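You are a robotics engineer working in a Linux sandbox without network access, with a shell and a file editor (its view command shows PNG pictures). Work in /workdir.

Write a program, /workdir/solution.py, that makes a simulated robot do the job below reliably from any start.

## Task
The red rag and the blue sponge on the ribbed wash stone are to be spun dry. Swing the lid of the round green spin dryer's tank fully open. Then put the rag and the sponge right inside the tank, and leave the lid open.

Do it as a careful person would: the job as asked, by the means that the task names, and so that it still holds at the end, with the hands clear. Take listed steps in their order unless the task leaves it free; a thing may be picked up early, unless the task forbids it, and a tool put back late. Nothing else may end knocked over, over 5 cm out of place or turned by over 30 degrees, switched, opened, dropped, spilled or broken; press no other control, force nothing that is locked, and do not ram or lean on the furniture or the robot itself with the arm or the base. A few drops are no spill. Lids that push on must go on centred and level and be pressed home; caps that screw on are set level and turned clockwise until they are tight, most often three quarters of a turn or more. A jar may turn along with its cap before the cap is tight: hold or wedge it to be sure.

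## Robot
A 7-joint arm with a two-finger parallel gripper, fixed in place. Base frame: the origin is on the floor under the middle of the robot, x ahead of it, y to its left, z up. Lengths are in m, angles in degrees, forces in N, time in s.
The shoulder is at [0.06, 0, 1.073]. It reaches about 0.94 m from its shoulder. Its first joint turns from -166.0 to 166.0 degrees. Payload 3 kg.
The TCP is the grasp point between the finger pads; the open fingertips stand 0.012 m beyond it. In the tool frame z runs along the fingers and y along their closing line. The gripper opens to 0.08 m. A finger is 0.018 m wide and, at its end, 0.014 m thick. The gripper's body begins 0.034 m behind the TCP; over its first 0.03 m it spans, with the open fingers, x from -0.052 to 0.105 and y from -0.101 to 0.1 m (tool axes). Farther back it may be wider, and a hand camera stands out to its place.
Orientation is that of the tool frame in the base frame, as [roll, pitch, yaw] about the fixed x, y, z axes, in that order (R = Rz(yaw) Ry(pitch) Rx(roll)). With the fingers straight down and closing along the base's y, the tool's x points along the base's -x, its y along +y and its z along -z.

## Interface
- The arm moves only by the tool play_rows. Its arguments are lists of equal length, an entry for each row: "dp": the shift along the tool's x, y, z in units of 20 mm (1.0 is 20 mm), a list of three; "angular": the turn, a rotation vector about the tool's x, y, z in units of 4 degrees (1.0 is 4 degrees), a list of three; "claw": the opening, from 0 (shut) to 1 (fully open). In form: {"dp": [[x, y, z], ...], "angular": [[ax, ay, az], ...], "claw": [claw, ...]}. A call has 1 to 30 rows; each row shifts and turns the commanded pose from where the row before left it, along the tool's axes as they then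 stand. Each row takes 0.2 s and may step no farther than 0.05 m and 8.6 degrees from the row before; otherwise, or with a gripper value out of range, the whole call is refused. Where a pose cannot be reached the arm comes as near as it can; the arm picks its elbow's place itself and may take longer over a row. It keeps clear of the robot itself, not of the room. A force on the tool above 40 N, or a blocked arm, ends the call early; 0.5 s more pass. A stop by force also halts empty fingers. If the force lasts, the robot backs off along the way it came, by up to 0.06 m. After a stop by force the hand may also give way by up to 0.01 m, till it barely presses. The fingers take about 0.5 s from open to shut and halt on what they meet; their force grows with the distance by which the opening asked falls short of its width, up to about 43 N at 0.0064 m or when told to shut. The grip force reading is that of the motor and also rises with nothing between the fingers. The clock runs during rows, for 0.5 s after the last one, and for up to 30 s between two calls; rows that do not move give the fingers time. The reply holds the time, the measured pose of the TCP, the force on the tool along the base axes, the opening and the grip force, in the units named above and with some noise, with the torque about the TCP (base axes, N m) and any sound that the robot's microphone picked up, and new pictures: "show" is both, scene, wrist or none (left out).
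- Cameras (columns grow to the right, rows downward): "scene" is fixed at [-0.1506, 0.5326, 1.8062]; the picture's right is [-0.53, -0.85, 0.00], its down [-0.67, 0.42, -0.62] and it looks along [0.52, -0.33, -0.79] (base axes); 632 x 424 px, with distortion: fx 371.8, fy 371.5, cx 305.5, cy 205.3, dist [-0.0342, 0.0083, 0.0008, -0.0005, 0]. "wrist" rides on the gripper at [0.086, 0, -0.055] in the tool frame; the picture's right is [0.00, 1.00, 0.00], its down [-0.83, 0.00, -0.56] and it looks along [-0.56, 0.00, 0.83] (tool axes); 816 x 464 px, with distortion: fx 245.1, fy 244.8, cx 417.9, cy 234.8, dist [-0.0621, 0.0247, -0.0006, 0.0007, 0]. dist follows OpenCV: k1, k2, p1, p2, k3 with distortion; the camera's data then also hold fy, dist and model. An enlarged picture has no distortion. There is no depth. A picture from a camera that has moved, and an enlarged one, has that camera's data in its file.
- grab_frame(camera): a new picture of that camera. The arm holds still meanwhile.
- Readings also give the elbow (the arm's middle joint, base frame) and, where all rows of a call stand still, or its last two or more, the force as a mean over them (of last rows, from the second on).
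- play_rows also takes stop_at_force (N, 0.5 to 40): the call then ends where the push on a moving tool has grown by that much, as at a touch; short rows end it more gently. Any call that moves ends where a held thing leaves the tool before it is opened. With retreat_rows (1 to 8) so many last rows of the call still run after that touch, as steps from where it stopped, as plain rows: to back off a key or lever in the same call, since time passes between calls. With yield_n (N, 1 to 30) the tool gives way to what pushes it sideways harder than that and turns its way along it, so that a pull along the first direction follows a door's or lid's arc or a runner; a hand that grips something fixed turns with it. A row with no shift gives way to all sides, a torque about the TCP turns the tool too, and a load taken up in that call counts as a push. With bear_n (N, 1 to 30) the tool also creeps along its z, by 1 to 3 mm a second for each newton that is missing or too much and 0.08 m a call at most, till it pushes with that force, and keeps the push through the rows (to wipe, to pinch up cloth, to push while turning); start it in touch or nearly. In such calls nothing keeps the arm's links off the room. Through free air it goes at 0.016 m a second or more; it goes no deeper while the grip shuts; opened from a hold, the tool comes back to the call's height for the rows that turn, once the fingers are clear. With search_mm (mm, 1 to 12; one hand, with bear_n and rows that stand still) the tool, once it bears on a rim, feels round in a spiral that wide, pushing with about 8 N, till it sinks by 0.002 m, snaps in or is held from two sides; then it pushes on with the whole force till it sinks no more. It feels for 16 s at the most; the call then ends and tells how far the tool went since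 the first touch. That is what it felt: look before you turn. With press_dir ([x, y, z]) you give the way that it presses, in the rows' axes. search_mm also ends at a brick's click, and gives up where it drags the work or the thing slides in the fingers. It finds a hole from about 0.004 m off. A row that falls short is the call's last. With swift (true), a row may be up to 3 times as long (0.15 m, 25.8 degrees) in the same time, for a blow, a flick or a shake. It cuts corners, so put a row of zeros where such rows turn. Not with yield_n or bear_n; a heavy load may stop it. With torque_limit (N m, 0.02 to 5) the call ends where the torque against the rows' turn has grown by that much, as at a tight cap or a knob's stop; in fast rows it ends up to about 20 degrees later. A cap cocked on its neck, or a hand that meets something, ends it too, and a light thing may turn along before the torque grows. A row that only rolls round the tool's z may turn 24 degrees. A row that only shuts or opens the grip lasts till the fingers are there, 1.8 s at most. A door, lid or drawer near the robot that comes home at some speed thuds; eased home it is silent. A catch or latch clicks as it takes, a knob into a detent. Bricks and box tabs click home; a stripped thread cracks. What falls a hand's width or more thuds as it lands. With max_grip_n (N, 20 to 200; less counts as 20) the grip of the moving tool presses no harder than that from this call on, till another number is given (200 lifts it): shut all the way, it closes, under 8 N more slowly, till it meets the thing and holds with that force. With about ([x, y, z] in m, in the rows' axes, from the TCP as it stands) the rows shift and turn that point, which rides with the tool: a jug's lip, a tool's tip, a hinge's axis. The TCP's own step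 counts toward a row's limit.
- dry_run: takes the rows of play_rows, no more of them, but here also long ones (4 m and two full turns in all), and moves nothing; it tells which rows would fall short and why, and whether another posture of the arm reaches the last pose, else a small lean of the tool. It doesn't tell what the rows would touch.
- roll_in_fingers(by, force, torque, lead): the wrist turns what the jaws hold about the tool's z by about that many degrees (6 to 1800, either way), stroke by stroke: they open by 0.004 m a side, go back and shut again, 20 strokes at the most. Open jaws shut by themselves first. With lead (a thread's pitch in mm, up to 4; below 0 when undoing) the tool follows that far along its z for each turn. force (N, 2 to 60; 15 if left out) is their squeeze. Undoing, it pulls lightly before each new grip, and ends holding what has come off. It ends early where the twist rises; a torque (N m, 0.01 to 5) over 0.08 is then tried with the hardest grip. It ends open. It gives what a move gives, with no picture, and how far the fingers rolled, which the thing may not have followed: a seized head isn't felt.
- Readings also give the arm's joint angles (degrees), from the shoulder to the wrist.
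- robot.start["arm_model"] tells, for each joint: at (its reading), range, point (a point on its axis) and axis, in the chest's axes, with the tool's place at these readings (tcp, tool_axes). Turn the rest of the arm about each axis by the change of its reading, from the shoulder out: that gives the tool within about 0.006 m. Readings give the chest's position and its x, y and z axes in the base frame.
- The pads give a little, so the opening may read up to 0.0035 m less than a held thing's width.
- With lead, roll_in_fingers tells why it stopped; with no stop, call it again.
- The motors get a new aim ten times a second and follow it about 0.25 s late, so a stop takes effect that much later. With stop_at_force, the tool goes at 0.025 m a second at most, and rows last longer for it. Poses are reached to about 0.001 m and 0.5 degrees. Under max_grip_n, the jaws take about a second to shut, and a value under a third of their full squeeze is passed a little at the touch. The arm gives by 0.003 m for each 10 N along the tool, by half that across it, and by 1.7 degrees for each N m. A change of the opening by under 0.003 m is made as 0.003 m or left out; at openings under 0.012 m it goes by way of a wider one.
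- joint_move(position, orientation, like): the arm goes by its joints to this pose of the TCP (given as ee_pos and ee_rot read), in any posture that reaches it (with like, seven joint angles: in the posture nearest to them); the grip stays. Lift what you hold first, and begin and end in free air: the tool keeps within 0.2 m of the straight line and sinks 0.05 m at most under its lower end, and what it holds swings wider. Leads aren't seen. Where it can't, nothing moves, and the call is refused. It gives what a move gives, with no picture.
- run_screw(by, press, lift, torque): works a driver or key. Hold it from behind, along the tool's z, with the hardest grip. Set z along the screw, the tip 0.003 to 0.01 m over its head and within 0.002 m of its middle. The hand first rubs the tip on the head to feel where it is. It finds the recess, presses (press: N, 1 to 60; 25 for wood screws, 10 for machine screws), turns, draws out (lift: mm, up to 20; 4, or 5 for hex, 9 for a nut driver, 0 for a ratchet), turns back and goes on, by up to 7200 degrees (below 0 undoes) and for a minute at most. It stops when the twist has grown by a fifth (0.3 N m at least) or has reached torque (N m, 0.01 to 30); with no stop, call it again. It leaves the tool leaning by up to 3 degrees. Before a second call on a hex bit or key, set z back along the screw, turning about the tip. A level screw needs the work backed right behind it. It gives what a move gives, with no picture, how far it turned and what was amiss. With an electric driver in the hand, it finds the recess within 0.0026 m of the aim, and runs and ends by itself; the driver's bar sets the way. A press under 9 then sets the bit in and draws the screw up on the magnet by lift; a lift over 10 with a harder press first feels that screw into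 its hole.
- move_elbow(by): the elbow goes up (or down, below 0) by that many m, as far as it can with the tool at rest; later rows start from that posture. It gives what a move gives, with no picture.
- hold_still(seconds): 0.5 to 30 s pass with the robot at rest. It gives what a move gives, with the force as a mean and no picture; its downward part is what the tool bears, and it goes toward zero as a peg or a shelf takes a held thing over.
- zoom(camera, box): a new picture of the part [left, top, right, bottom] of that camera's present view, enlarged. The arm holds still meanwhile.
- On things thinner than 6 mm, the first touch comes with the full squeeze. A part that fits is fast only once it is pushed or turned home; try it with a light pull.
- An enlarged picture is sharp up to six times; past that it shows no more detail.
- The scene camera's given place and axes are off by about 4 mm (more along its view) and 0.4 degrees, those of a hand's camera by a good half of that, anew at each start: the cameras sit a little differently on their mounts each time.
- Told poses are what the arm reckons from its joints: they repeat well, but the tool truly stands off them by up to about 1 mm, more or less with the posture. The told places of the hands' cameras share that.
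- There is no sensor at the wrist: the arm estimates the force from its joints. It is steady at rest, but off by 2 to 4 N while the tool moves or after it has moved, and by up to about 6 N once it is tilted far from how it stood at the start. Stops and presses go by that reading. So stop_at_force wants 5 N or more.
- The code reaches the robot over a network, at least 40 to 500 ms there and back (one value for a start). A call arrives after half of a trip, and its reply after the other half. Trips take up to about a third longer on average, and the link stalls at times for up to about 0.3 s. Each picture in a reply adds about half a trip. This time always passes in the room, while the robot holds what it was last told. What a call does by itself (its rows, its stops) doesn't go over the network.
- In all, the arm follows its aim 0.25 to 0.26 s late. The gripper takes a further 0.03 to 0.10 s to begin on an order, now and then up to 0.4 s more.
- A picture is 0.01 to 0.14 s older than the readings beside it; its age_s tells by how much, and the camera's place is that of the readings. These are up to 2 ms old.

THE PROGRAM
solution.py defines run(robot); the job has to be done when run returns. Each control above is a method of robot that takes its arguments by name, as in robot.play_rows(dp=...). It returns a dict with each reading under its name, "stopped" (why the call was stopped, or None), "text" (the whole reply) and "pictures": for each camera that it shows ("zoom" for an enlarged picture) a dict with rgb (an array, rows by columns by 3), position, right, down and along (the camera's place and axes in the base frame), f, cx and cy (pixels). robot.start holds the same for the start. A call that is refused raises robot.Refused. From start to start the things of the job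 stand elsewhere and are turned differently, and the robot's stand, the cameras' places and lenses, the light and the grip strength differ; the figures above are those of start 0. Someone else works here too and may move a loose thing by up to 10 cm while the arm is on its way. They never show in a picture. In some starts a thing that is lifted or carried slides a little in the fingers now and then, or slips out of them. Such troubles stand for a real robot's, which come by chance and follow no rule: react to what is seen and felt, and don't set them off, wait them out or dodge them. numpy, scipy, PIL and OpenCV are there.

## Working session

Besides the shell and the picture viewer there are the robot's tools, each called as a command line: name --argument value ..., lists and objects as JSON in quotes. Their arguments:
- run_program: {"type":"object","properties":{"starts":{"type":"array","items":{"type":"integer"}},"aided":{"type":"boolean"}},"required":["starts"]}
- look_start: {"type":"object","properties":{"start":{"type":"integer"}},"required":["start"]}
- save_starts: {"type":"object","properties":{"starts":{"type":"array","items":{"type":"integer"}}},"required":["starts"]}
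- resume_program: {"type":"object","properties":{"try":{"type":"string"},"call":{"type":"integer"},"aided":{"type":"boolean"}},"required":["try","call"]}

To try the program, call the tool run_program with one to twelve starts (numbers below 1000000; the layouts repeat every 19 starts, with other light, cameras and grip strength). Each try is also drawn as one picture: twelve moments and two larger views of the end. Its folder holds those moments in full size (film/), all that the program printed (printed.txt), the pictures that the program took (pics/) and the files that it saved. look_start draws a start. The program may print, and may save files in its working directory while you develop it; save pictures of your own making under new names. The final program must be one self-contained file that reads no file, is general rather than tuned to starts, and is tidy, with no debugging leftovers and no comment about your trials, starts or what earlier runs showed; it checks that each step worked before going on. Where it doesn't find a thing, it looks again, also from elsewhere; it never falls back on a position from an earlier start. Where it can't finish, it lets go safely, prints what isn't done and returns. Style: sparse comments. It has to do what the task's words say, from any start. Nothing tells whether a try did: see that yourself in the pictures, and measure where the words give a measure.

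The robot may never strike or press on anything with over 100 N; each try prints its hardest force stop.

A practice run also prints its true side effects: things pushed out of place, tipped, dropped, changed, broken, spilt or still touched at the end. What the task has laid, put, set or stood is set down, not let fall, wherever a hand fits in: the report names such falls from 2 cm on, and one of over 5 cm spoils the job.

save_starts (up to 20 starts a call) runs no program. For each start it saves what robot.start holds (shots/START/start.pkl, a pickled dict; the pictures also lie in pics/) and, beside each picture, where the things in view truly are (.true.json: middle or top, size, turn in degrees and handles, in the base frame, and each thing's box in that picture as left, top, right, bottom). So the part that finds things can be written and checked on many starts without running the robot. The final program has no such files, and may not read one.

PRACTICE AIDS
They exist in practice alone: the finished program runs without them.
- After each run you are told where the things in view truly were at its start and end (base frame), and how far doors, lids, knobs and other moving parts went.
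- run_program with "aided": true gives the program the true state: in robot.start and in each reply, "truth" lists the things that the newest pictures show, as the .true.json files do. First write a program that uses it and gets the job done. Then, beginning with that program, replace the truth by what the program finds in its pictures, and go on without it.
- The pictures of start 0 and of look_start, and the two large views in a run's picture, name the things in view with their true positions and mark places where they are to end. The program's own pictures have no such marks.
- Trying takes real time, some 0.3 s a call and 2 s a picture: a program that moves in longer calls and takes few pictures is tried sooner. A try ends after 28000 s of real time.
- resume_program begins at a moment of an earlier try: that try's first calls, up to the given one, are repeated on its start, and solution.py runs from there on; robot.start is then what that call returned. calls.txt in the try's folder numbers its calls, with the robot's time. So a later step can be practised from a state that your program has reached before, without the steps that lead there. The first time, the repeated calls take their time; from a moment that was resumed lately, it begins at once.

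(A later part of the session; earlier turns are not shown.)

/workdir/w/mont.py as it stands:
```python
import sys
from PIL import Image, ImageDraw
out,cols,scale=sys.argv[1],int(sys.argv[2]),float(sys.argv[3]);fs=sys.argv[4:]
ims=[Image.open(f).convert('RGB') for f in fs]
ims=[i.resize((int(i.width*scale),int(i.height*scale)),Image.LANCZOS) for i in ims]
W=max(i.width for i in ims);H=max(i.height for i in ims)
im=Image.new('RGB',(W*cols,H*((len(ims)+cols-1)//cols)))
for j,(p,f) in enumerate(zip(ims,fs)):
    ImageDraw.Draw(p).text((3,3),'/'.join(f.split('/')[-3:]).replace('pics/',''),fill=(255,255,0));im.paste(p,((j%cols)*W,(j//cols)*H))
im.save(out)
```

run_program --starts '[312,313,314,315,316,317,318,5021,17433,90210,412877,765001]'

```text
start 312: the program ran to its end; ended at 163 s after 76 calls; force stops 0; side effects: none; picture: runs/019_start312/film.png
truly, at the start (base frame, m): spin dryer lid middle [0.649, 0.126, 0.713], turned to -0.0 degrees (shut 0.0, open 92.0); sponge middle [0.177, 0.389, 0.825]; red rag middle [0.233, 0.589, 0.81], its own corners [[0.246, 0.415, 0.809], [0.403, 0.595, 0.811], [0.223, 0.755, 0.81], [0.066, 0.576, 0.812]], 100% lying open
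truly, at the end (base frame, m): spin dryer lid middle [0.783, 0.259, 0.894], turned to 92.0 degrees (shut 0.0, open 92.0); sponge middle [0.663, 0.142, 0.496]; spin dryer drum top [0.651, 0.127, 0.462], turned -45.0 degrees; red rag middle [0.645, 0.125, 0.471], its own corners [[0.594, 0.184, 0.469], [0.706, 0.076, 0.462], [0.665, 0.114, 0.461], [0.619, 0.154, 0.464]], 28% lying open
truly, parts that move: spin dryer lid turns from 0 (shut) to 92 (open) degrees: -0 at the start, -0 to 92 on the way, 92 at the end; water heater gas valve turns from 0 (shut) to 90 (open) degrees: -0 at the start, -0 to -0 on the way, -0 at the end; spin dryer dial turns from 0 (shut) to 90 (open) degrees: -0 at the start, -0 to -0 on the way, -0 at the end
Done.

start 313: the program ran to its end; ended at 173 s after 78 calls; force stops 0; side effects: none; picture: runs/019_start313/film.png
truly, at the start (base frame, m): spin dryer lid middle [0.684, 0.09, 0.713], turned to -0.0 degrees (shut 0.0, open 92.0); sponge middle [0.212, 0.353, 0.825]; red rag middle [0.268, 0.554, 0.81], its own corners [[0.282, 0.38, 0.809], [0.438, 0.559, 0.811], [0.258, 0.72, 0.81], [0.101, 0.54, 0.812]], 100% lying open
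truly, at the end (base frame, m): spin dryer lid middle [0.818, 0.224, 0.894], turned to 92.0 degrees (shut 0.0, open 92.0); sponge middle [0.684, 0.095, 0.491]; spin dryer drum top [0.686, 0.092, 0.462], turned -45.0 degrees; red rag middle [0.68, 0.101, 0.471], its own corners [[0.616, 0.135, 0.467], [0.702, -0.003, 0.464], [0.704, 0.1, 0.462], [0.671, 0.133, 0.462]], 32% lying open; water heater gas valve middle [0.866, -0.284, 0.9], turned to -0.0 degrees (shut 0.0, open 90.0)
truly, parts that move: spin dryer lid turns from 0 (shut) to 92 (open) degrees: -0 at the start, -0 to 92 on the way, 92 at the end; water heater gas valve turns from 0 (shut) to 90 (open) degrees: -0 at the start, -0 to -0 on the way, -0 at the end; spin dryer dial turns from 0 (shut) to 90 (open) degrees: -0 at the start, -0 to -0 on the way, -0 at the end
Done.

start 314: the program ran to its end; ended at 158 s after 76 calls; force stops 0; side effects: none; picture: runs/019_start314/film.png
truly, at the start (base frame, m): spin dryer lid middle [0.72, 0.126, 0.713], turned to -0.0 degrees (shut 0.0, open 92.0); sponge middle [0.247, 0.389, 0.825]; red rag middle [0.304, 0.589, 0.81], its own corners [[0.317, 0.415, 0.809], [0.474, 0.595, 0.811], [0.294, 0.755, 0.81], [0.137, 0.576, 0.812]], 100% lying open
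truly, at the end (base frame, m): spin dryer lid middle [0.853, 0.259, 0.894], turned to 92.0 degrees (shut 0.0, open 92.0); sponge middle [0.704, 0.111, 0.493]; spin dryer drum top [0.721, 0.127, 0.462], turned -45.0 degrees; red rag middle [0.704, 0.117, 0.47], its own corners [[0.685, 0.162, 0.468], [0.742, 0.053, 0.461], [0.802, 0.106, 0.463], [0.663, 0.133, 0.461]], 28% lying open; water heater gas valve middle [0.901, -0.248, 0.9], turned to -0.0 degrees (shut 0.0, open 90.0); spin dryer dial middle [0.555, -0.011, 0.63], turned to -0.0 degrees (shut 0.0, open 90.0)
truly, parts that move: spin dryer lid turns from 0 (shut) to 92 (open) degrees: -0 at the start, -0 to 92 on the way, 92 at the end; water heater gas valve turns from 0 (shut) to 90 (open) degrees: -0 at the start, -0 to -0 on the way, -0 at the end; spin dryer dial turns from 0 (shut) to 90 (open) degrees: -0 at the start, -0 to -0 on the way, -0 at the end
Done.

start 315: the program ran to its end; ended at 155 s after 77 calls; force stops 0; side effects: none; picture: runs/019_start315/film.png
truly, at the start (base frame, m): spin dryer lid middle [0.755, 0.09, 0.713], turned to -0.0 degrees (shut 0.0, open 92.0); sponge middle [0.283, 0.353, 0.825]; red rag middle [0.339, 0.554, 0.81], its own corners [[0.352, 0.38, 0.809], [0.509, 0.559, 0.811], [0.329, 0.72, 0.81], [0.172, 0.54, 0.812]], 100% lying open
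truly, at the end (base frame, m): spin dryer lid middle [0.889, 0.224, 0.894], turned to 92.0 degrees (shut 0.0, open 92.0); sponge middle [0.744, 0.091, 0.503]; red rag middle [0.735, 0.093, 0.471], its own corners [[0.616, 0.081, 0.462], [0.835, 0.058, 0.464], [0.761, 0.086, 0.461], [0.697, 0.084, 0.461]], 32% lying open
truly, parts that move: spin dryer lid turns from 0 (shut) to 92 (open) degrees: -0 at the start, -0 to 92 on the way, 92 at the end; water heater gas valve turns from 0 (shut) to 90 (open) degrees: -0 at the start, -0 to -0 on the way, -0 at the end; spin dryer dial turns from 0 (shut) to 90 (open) degrees: -0 at the start, -0 to -0 on the way, -0 at the end
Done.

start 316: the program ran to its end; ended at 157 s after 78 calls; force stops 0; side effects: none; picture: runs/019_start316/film.png
truly, at the start (base frame, m): spin dryer lid middle [0.72, 0.126, 0.713], turned to -0.0 degrees (shut 0.0, open 92.0); sponge middle [0.247, 0.389, 0.825]; red rag middle [0.304, 0.589, 0.81], its own corners [[0.317, 0.415, 0.809], [0.474, 0.595, 0.811], [0.293, 0.755, 0.81], [0.137, 0.576, 0.812]], 100% lying open
truly, at the end (base frame, m): spin dryer lid middle [0.853, 0.259, 0.894], turned to 92.0 degrees (shut 0.0, open 92.0); sponge middle [0.706, 0.116, 0.489]; spin dryer drum top [0.721, 0.127, 0.462], turned -45.0 degrees; red rag middle [0.718, 0.142, 0.47], its own corners [[0.616, 0.2, 0.461], [0.766, 0.091, 0.461], [0.766, 0.124, 0.461], [0.674, 0.181, 0.463]], 35% lying open
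truly, parts that move: spin dryer lid turns from 0 (shut) to 92 (open) degrees: -0 at the start, -0 to 92 on the way, 92 at the end; water heater gas valve turns from 0 (shut) to 90 (open) degrees: -0 at the start, -0 to -0 on the way, -0 at the end; spin dryer dial turns from 0 (shut) to 90 (open) degrees: -0 at the start, -0 to -0 on the way, -0 at the end
Done.

start 317: the program ran to its end; ended at 163 s after 77 calls; force stops 0; side effects: none; picture: runs/019_start317/film.png
truly, at the start (base frame, m): spin dryer lid middle [0.684, 0.09, 0.713], turned to -0.0 degrees (shut 0.0, open 92.0); sponge middle [0.212, 0.353, 0.825]; red rag middle [0.269, 0.554, 0.81], its own corners [[0.282, 0.379, 0.809], [0.439, 0.559, 0.811], [0.258, 0.72, 0.81], [0.101, 0.54, 0.812]], 100% lying open
truly, at the end (base frame, m): spin dryer lid middle [0.818, 0.224, 0.894], turned to 92.0 degrees (shut 0.0, open 92.0); sponge middle [0.69, 0.097, 0.491]; spin dryer drum top [0.686, 0.092, 0.462], turned -45.0 degrees; red rag middle [0.672, 0.089, 0.47], its own corners [[0.57, 0.056, 0.461], [0.71, 0.036, 0.461], [0.694, 0.079, 0.462], [0.641, 0.117, 0.461]], 33% lying open
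truly, parts that move: spin dryer lid turns from 0 (shut) to 92 (open) degrees: -0 at the start, -0 to 92 on the way, 92 at the end; water heater gas valve turns from 0 (shut) to 90 (open) degrees: -0 at the start, -0 to -0 on the way, -0 at the end; spin dryer dial turns from 0 (shut) to 90 (open) degrees: -0 at the start, -0 to -0 on the way, -0 at the end
Done.

start 318: the program ran to its end; ended at 175 s after 78 calls; force stops 0; side effects: none; picture: runs/019_start318/film.png
truly, at the start (base frame, m): spin dryer lid middle [0.684, 0.09, 0.713], turned to -0.0 degrees (shut 0.0, open 92.0); sponge middle [0.212, 0.353, 0.825]; red rag middle [0.268, 0.554, 0.81], its own corners [[0.282, 0.38, 0.809], [0.438, 0.559, 0.811], [0.258, 0.72, 0.81], [0.101, 0.54, 0.812]], 100% lying open
truly, at the end (base frame, m): spin dryer lid middle [0.818, 0.224, 0.894], turned to 92.0 degrees (shut 0.0, open 92.0); sponge middle [0.688, 0.096, 0.487]; spin dryer drum top [0.686, 0.092, 0.462], turned -45.0 degrees; red rag middle [0.68, 0.059, 0.472], its own corners [[0.637, 0.021, 0.461], [0.713, 0.013, 0.461], [0.737, 0.073, 0.461], [0.653, 0.084, 0.461]], 32% lying open; water heater gas valve middle [0.866, -0.284, 0.9], turned to -0.0 degrees (shut 0.0, open 90.0)
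truly, parts that move: spin dryer lid turns from 0 (shut) to 92 (open) degrees: -0 at the start, -0 to 92 on the way, 92 at the end; water heater gas valve turns from 0 (shut) to 90 (open) degrees: -0 at the start, -0 to -0 on the way, -0 at the end; spin dryer dial turns from 0 (shut) to 90 (open) degrees: -0 at the start, -0 to -0 on the way, -0 at the end
Done.

start 5021: the program ran to its end; ended at 156 s after 76 calls; force stops 0; side effects: none; picture: runs/019_start5021/film.png
truly, at the start (base frame, m): spin dryer lid middle [0.684, 0.09, 0.713], turned to -0.0 degrees (shut 0.0, open 92.0); sponge middle [0.212, 0.353, 0.825]; red rag middle [0.268, 0.554, 0.81], its own corners [[0.282, 0.38, 0.809], [0.438, 0.559, 0.811], [0.258, 0.72, 0.81], [0.101, 0.54, 0.812]], 100% lying open
truly, at the end (base frame, m): spin dryer lid middle [0.818, 0.224, 0.894], turned to 92.0 degrees (shut 0.0, open 92.0); sponge middle [0.692, 0.098, 0.494]; red rag middle [0.669, 0.071, 0.473], its own corners [[0.613, 0.115, 0.469], [0.718, -0.006, 0.464], [0.695, 0.08, 0.461], [0.661, 0.103, 0.461]], 26% lying open
truly, parts that move: spin dryer lid turns from 0 (shut) to 92 (open) degrees: -0 at the start, -0 to 92 on the way, 92 at the end; water heater gas valve turns from 0 (shut) to 90 (open) degrees: -0 at the start, -0 to -0 on the way, -0 at the end; spin dryer dial turns from 0 (shut) to 90 (open) degrees: -0 at the start, -0 to -0 on the way, -0 at the end
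Done.

start 17433: the program ran to its end; ended at 166 s after 79 calls; force stops 0; side effects: none; picture: runs/019_start17433/film.png
truly, at the start (base frame, m): spin dryer lid middle [0.72, 0.126, 0.713], turned to -0.0 degrees (shut 0.0, open 92.0); sponge middle [0.247, 0.389, 0.825]; red rag middle [0.304, 0.589, 0.81], its own corners [[0.317, 0.415, 0.809], [0.474, 0.595, 0.811], [0.294, 0.755, 0.81], [0.137, 0.576, 0.812]], 100% lying open
truly, at the end (base frame, m): spin dryer lid middle [0.853, 0.259, 0.894], turned to 92.0 degrees (shut 0.0, open 92.0); sponge middle [0.704, 0.121, 0.493]; spin dryer drum top [0.721, 0.127, 0.462], turned -45.0 degrees; red rag middle [0.706, 0.132, 0.47], its own corners [[0.69, 0.162, 0.461], [0.737, 0.105, 0.461], [0.824, 0.121, 0.461], [0.658, 0.145, 0.461]], 33% lying open; water heater gas valve middle [0.901, -0.248, 0.9], turned to -0.0 degrees (shut 0.0, open 90.0); spin dryer dial middle [0.555, -0.011, 0.63], turned to -0.0 degrees (shut 0.0, open 90.0)
truly, parts that move: spin dryer lid turns from 0 (shut) to 92 (open) degrees: -0 at the start, -0 to 92 on the way, 92 at the end; water heater gas valve turns from 0 (shut) to 90 (open) degrees: -0 at the start, -0 to -0 on the way, -0 at the end; spin dryer dial turns from 0 (shut) to 90 (open) degrees: -0 at the start, -0 to -0 on the way, -0 at the end
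Done.

start 90210: the program ran to its end; ended at 162 s after 80 calls; force stops 0; side effects: none; picture: runs/019_start90210/film.png
truly, at the start (base frame, m): spin dryer lid middle [0.684, 0.09, 0.713], turned to -0.0 degrees (shut 0.0, open 92.0); sponge middle [0.212, 0.353, 0.825]; red rag middle [0.269, 0.554, 0.81], its own corners [[0.282, 0.379, 0.809], [0.439, 0.559, 0.811], [0.258, 0.72, 0.81], [0.101, 0.54, 0.812]], 100% lying open
truly, at the end (base frame, m): spin dryer lid middle [0.818, 0.224, 0.894], turned to 92.0 degrees (shut 0.0, open 92.0); sponge middle [0.693, 0.095, 0.491]; spin dryer drum top [0.686, 0.092, 0.462], turned -45.0 degrees; red rag middle [0.663, 0.077, 0.472], its own corners [[0.644, 0.149, 0.465], [0.663, -0.002, 0.461], [0.678, 0.04, 0.465], [0.64, 0.11, 0.463]], 29% lying open; water heater gas valve middle [0.866, -0.284, 0.9], turned to -0.0 degrees (shut 0.0, open 90.0)
truly, parts that move: spin dryer lid turns from 0 (shut) to 92 (open) degrees: -0 at the start, -0 to 92 on the way, 92 at the end; water heater gas valve turns from 0 (shut) to 90 (open) degrees: -0 at the start, -0 to -0 on the way, -0 at the end; spin dryer dial turns from 0 (shut) to 90 (open) degrees: -0 at the start, -0 to -0 on the way, -0 at the end
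Done.

start 412877: the program ran to its end; ended at 185 s after 79 calls; force stops 0; side effects: none; picture: runs/019_start412877/film.png
truly, at the start (base frame, m): spin dryer lid middle [0.684, 0.09, 0.713], turned to -0.0 degrees (shut 0.0, open 92.0); sponge middle [0.212, 0.353, 0.825]; red rag middle [0.268, 0.554, 0.81], its own corners [[0.282, 0.38, 0.809], [0.438, 0.559, 0.811], [0.258, 0.72, 0.81], [0.101, 0.54, 0.812]], 100% lying open
truly, at the end (base frame, m): spin dryer lid middle [0.818, 0.224, 0.894], turned to 92.0 degrees (shut 0.0, open 92.0); sponge middle [0.693, 0.094, 0.495]; spin dryer drum top [0.686, 0.092, 0.462], turned -45.0 degrees; red rag middle [0.674, 0.081, 0.472], its own corners [[0.629, 0.135, 0.466], [0.688, -0.024, 0.464], [0.699, 0.079, 0.462], [0.66, 0.108, 0.462]], 29% lying open; water heater gas valve middle [0.866, -0.284, 0.9], turned to -0.0 degrees (shut 0.0, open 90.0)
truly, parts that move: spin dryer lid turns from 0 (shut) to 92 (open) degrees: -0 at the start, -0 to 92 on the way, 92 at the end; water heater gas valve turns from 0 (shut) to 90 (open) degrees: -0 at the start, -0 to -0 on the way, -0 at the end; spin dryer dial turns from 0 (shut) to 90 (open) degrees: -0 at the start, -0 to -0 on the way, -0 at the end
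Done.

start 765001: the program ran to its end; ended at 158 s after 76 calls; force stops 1, the hardest at 40 N; side effects: none; picture: runs/019_start765001/film.png
truly, at the start (base frame, m): spin dryer lid middle [0.649, 0.126, 0.713], turned to -0.0 degrees (shut 0.0, open 92.0); sponge middle [0.177, 0.389, 0.825]; red rag middle [0.233, 0.589, 0.81], its own corners [[0.246, 0.415, 0.809], [0.403, 0.595, 0.811], [0.223, 0.755, 0.81], [0.066, 0.576, 0.812]], 100% lying open
truly, at the end (base frame, m): spin dryer lid middle [0.783, 0.259, 0.894], turned to 92.0 degrees (shut 0.0, open 92.0); sponge middle [0.655, 0.132, 0.489]; spin dryer drum top [0.651, 0.127, 0.462], turned -45.0 degrees; red rag middle [0.632, 0.107, 0.469], its own corners [[0.561, 0.198, 0.464], [0.654, 0.013, 0.464], [0.651, 0.103, 0.461], [0.613, 0.125, 0.463]], 29% lying open; water heater gas valve middle [0.83, -0.248, 0.9], turned to -0.0 degrees (shut 0.0, open 90.0)
truly, parts that move: spin dryer lid turns from 0 (shut) to 92 (open) degrees: -0 at the start, -0 to 92 on the way, 92 at the end; water heater gas valve turns from 0 (shut) to 90 (open) degrees: -0 at the start, -0 to -0 on the way, -0 at the end; spin dryer dial turns from 0 (shut) to 90 (open) degrees: -0 at the start, -0 to -0 on the way, -0 at the end
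Done.
```

```bash
cd /workdir && fs=""; for r in runs/018_* runs/019_*; do fs="$fs $(ls $r/pics/*_wrist.png | tail -1)"; done; python3 w/mont.py /tmp/m.png 4 0.5 $fs; cmp solution.py w/final_candidate.py && echo same; for r in 018_start308 019_start765001; do echo $r; grep -iE "stop|force|limit" runs/$r/calls.txt runs/$r/printed.txt | head; done
```

```text
same
018_start308
019_start765001
```

View /tmp/m.png

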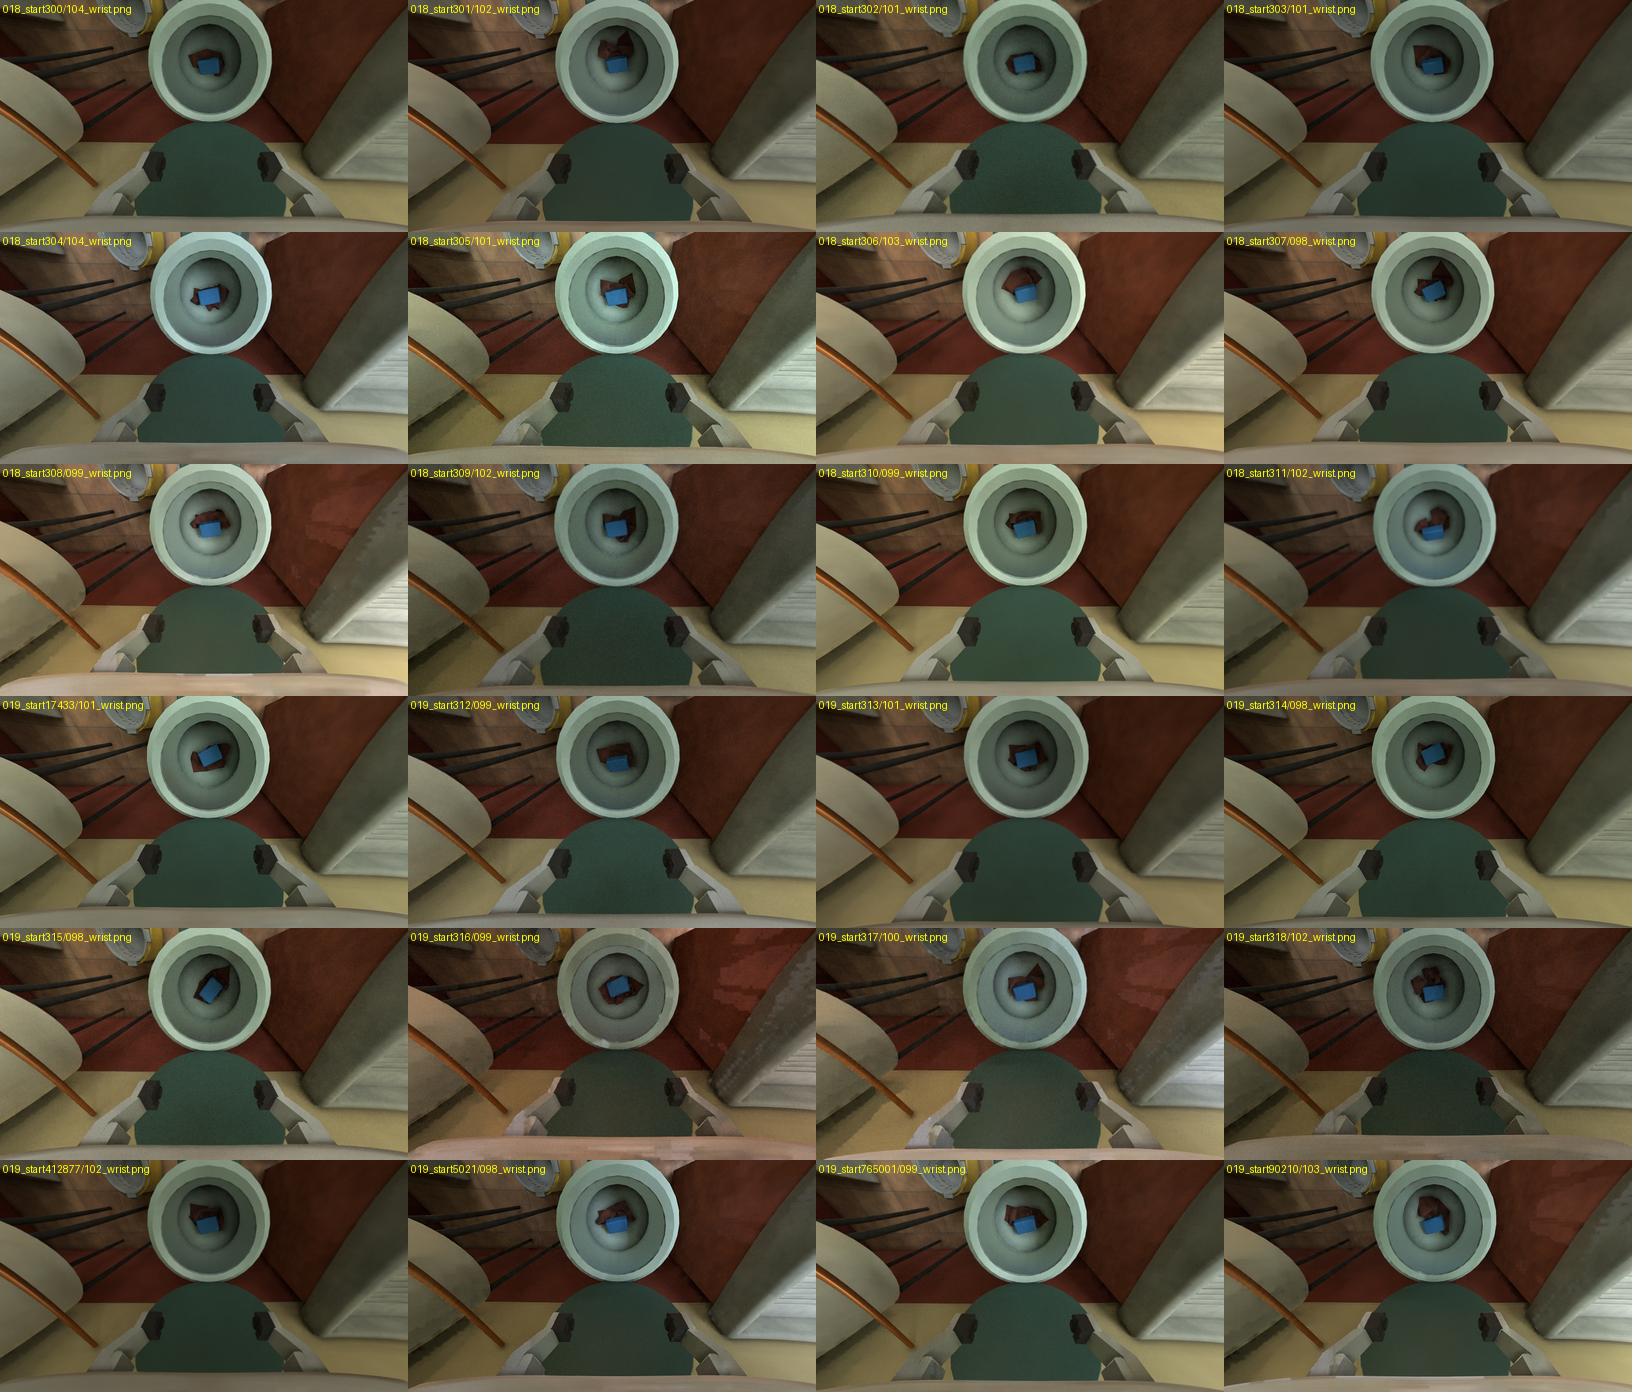

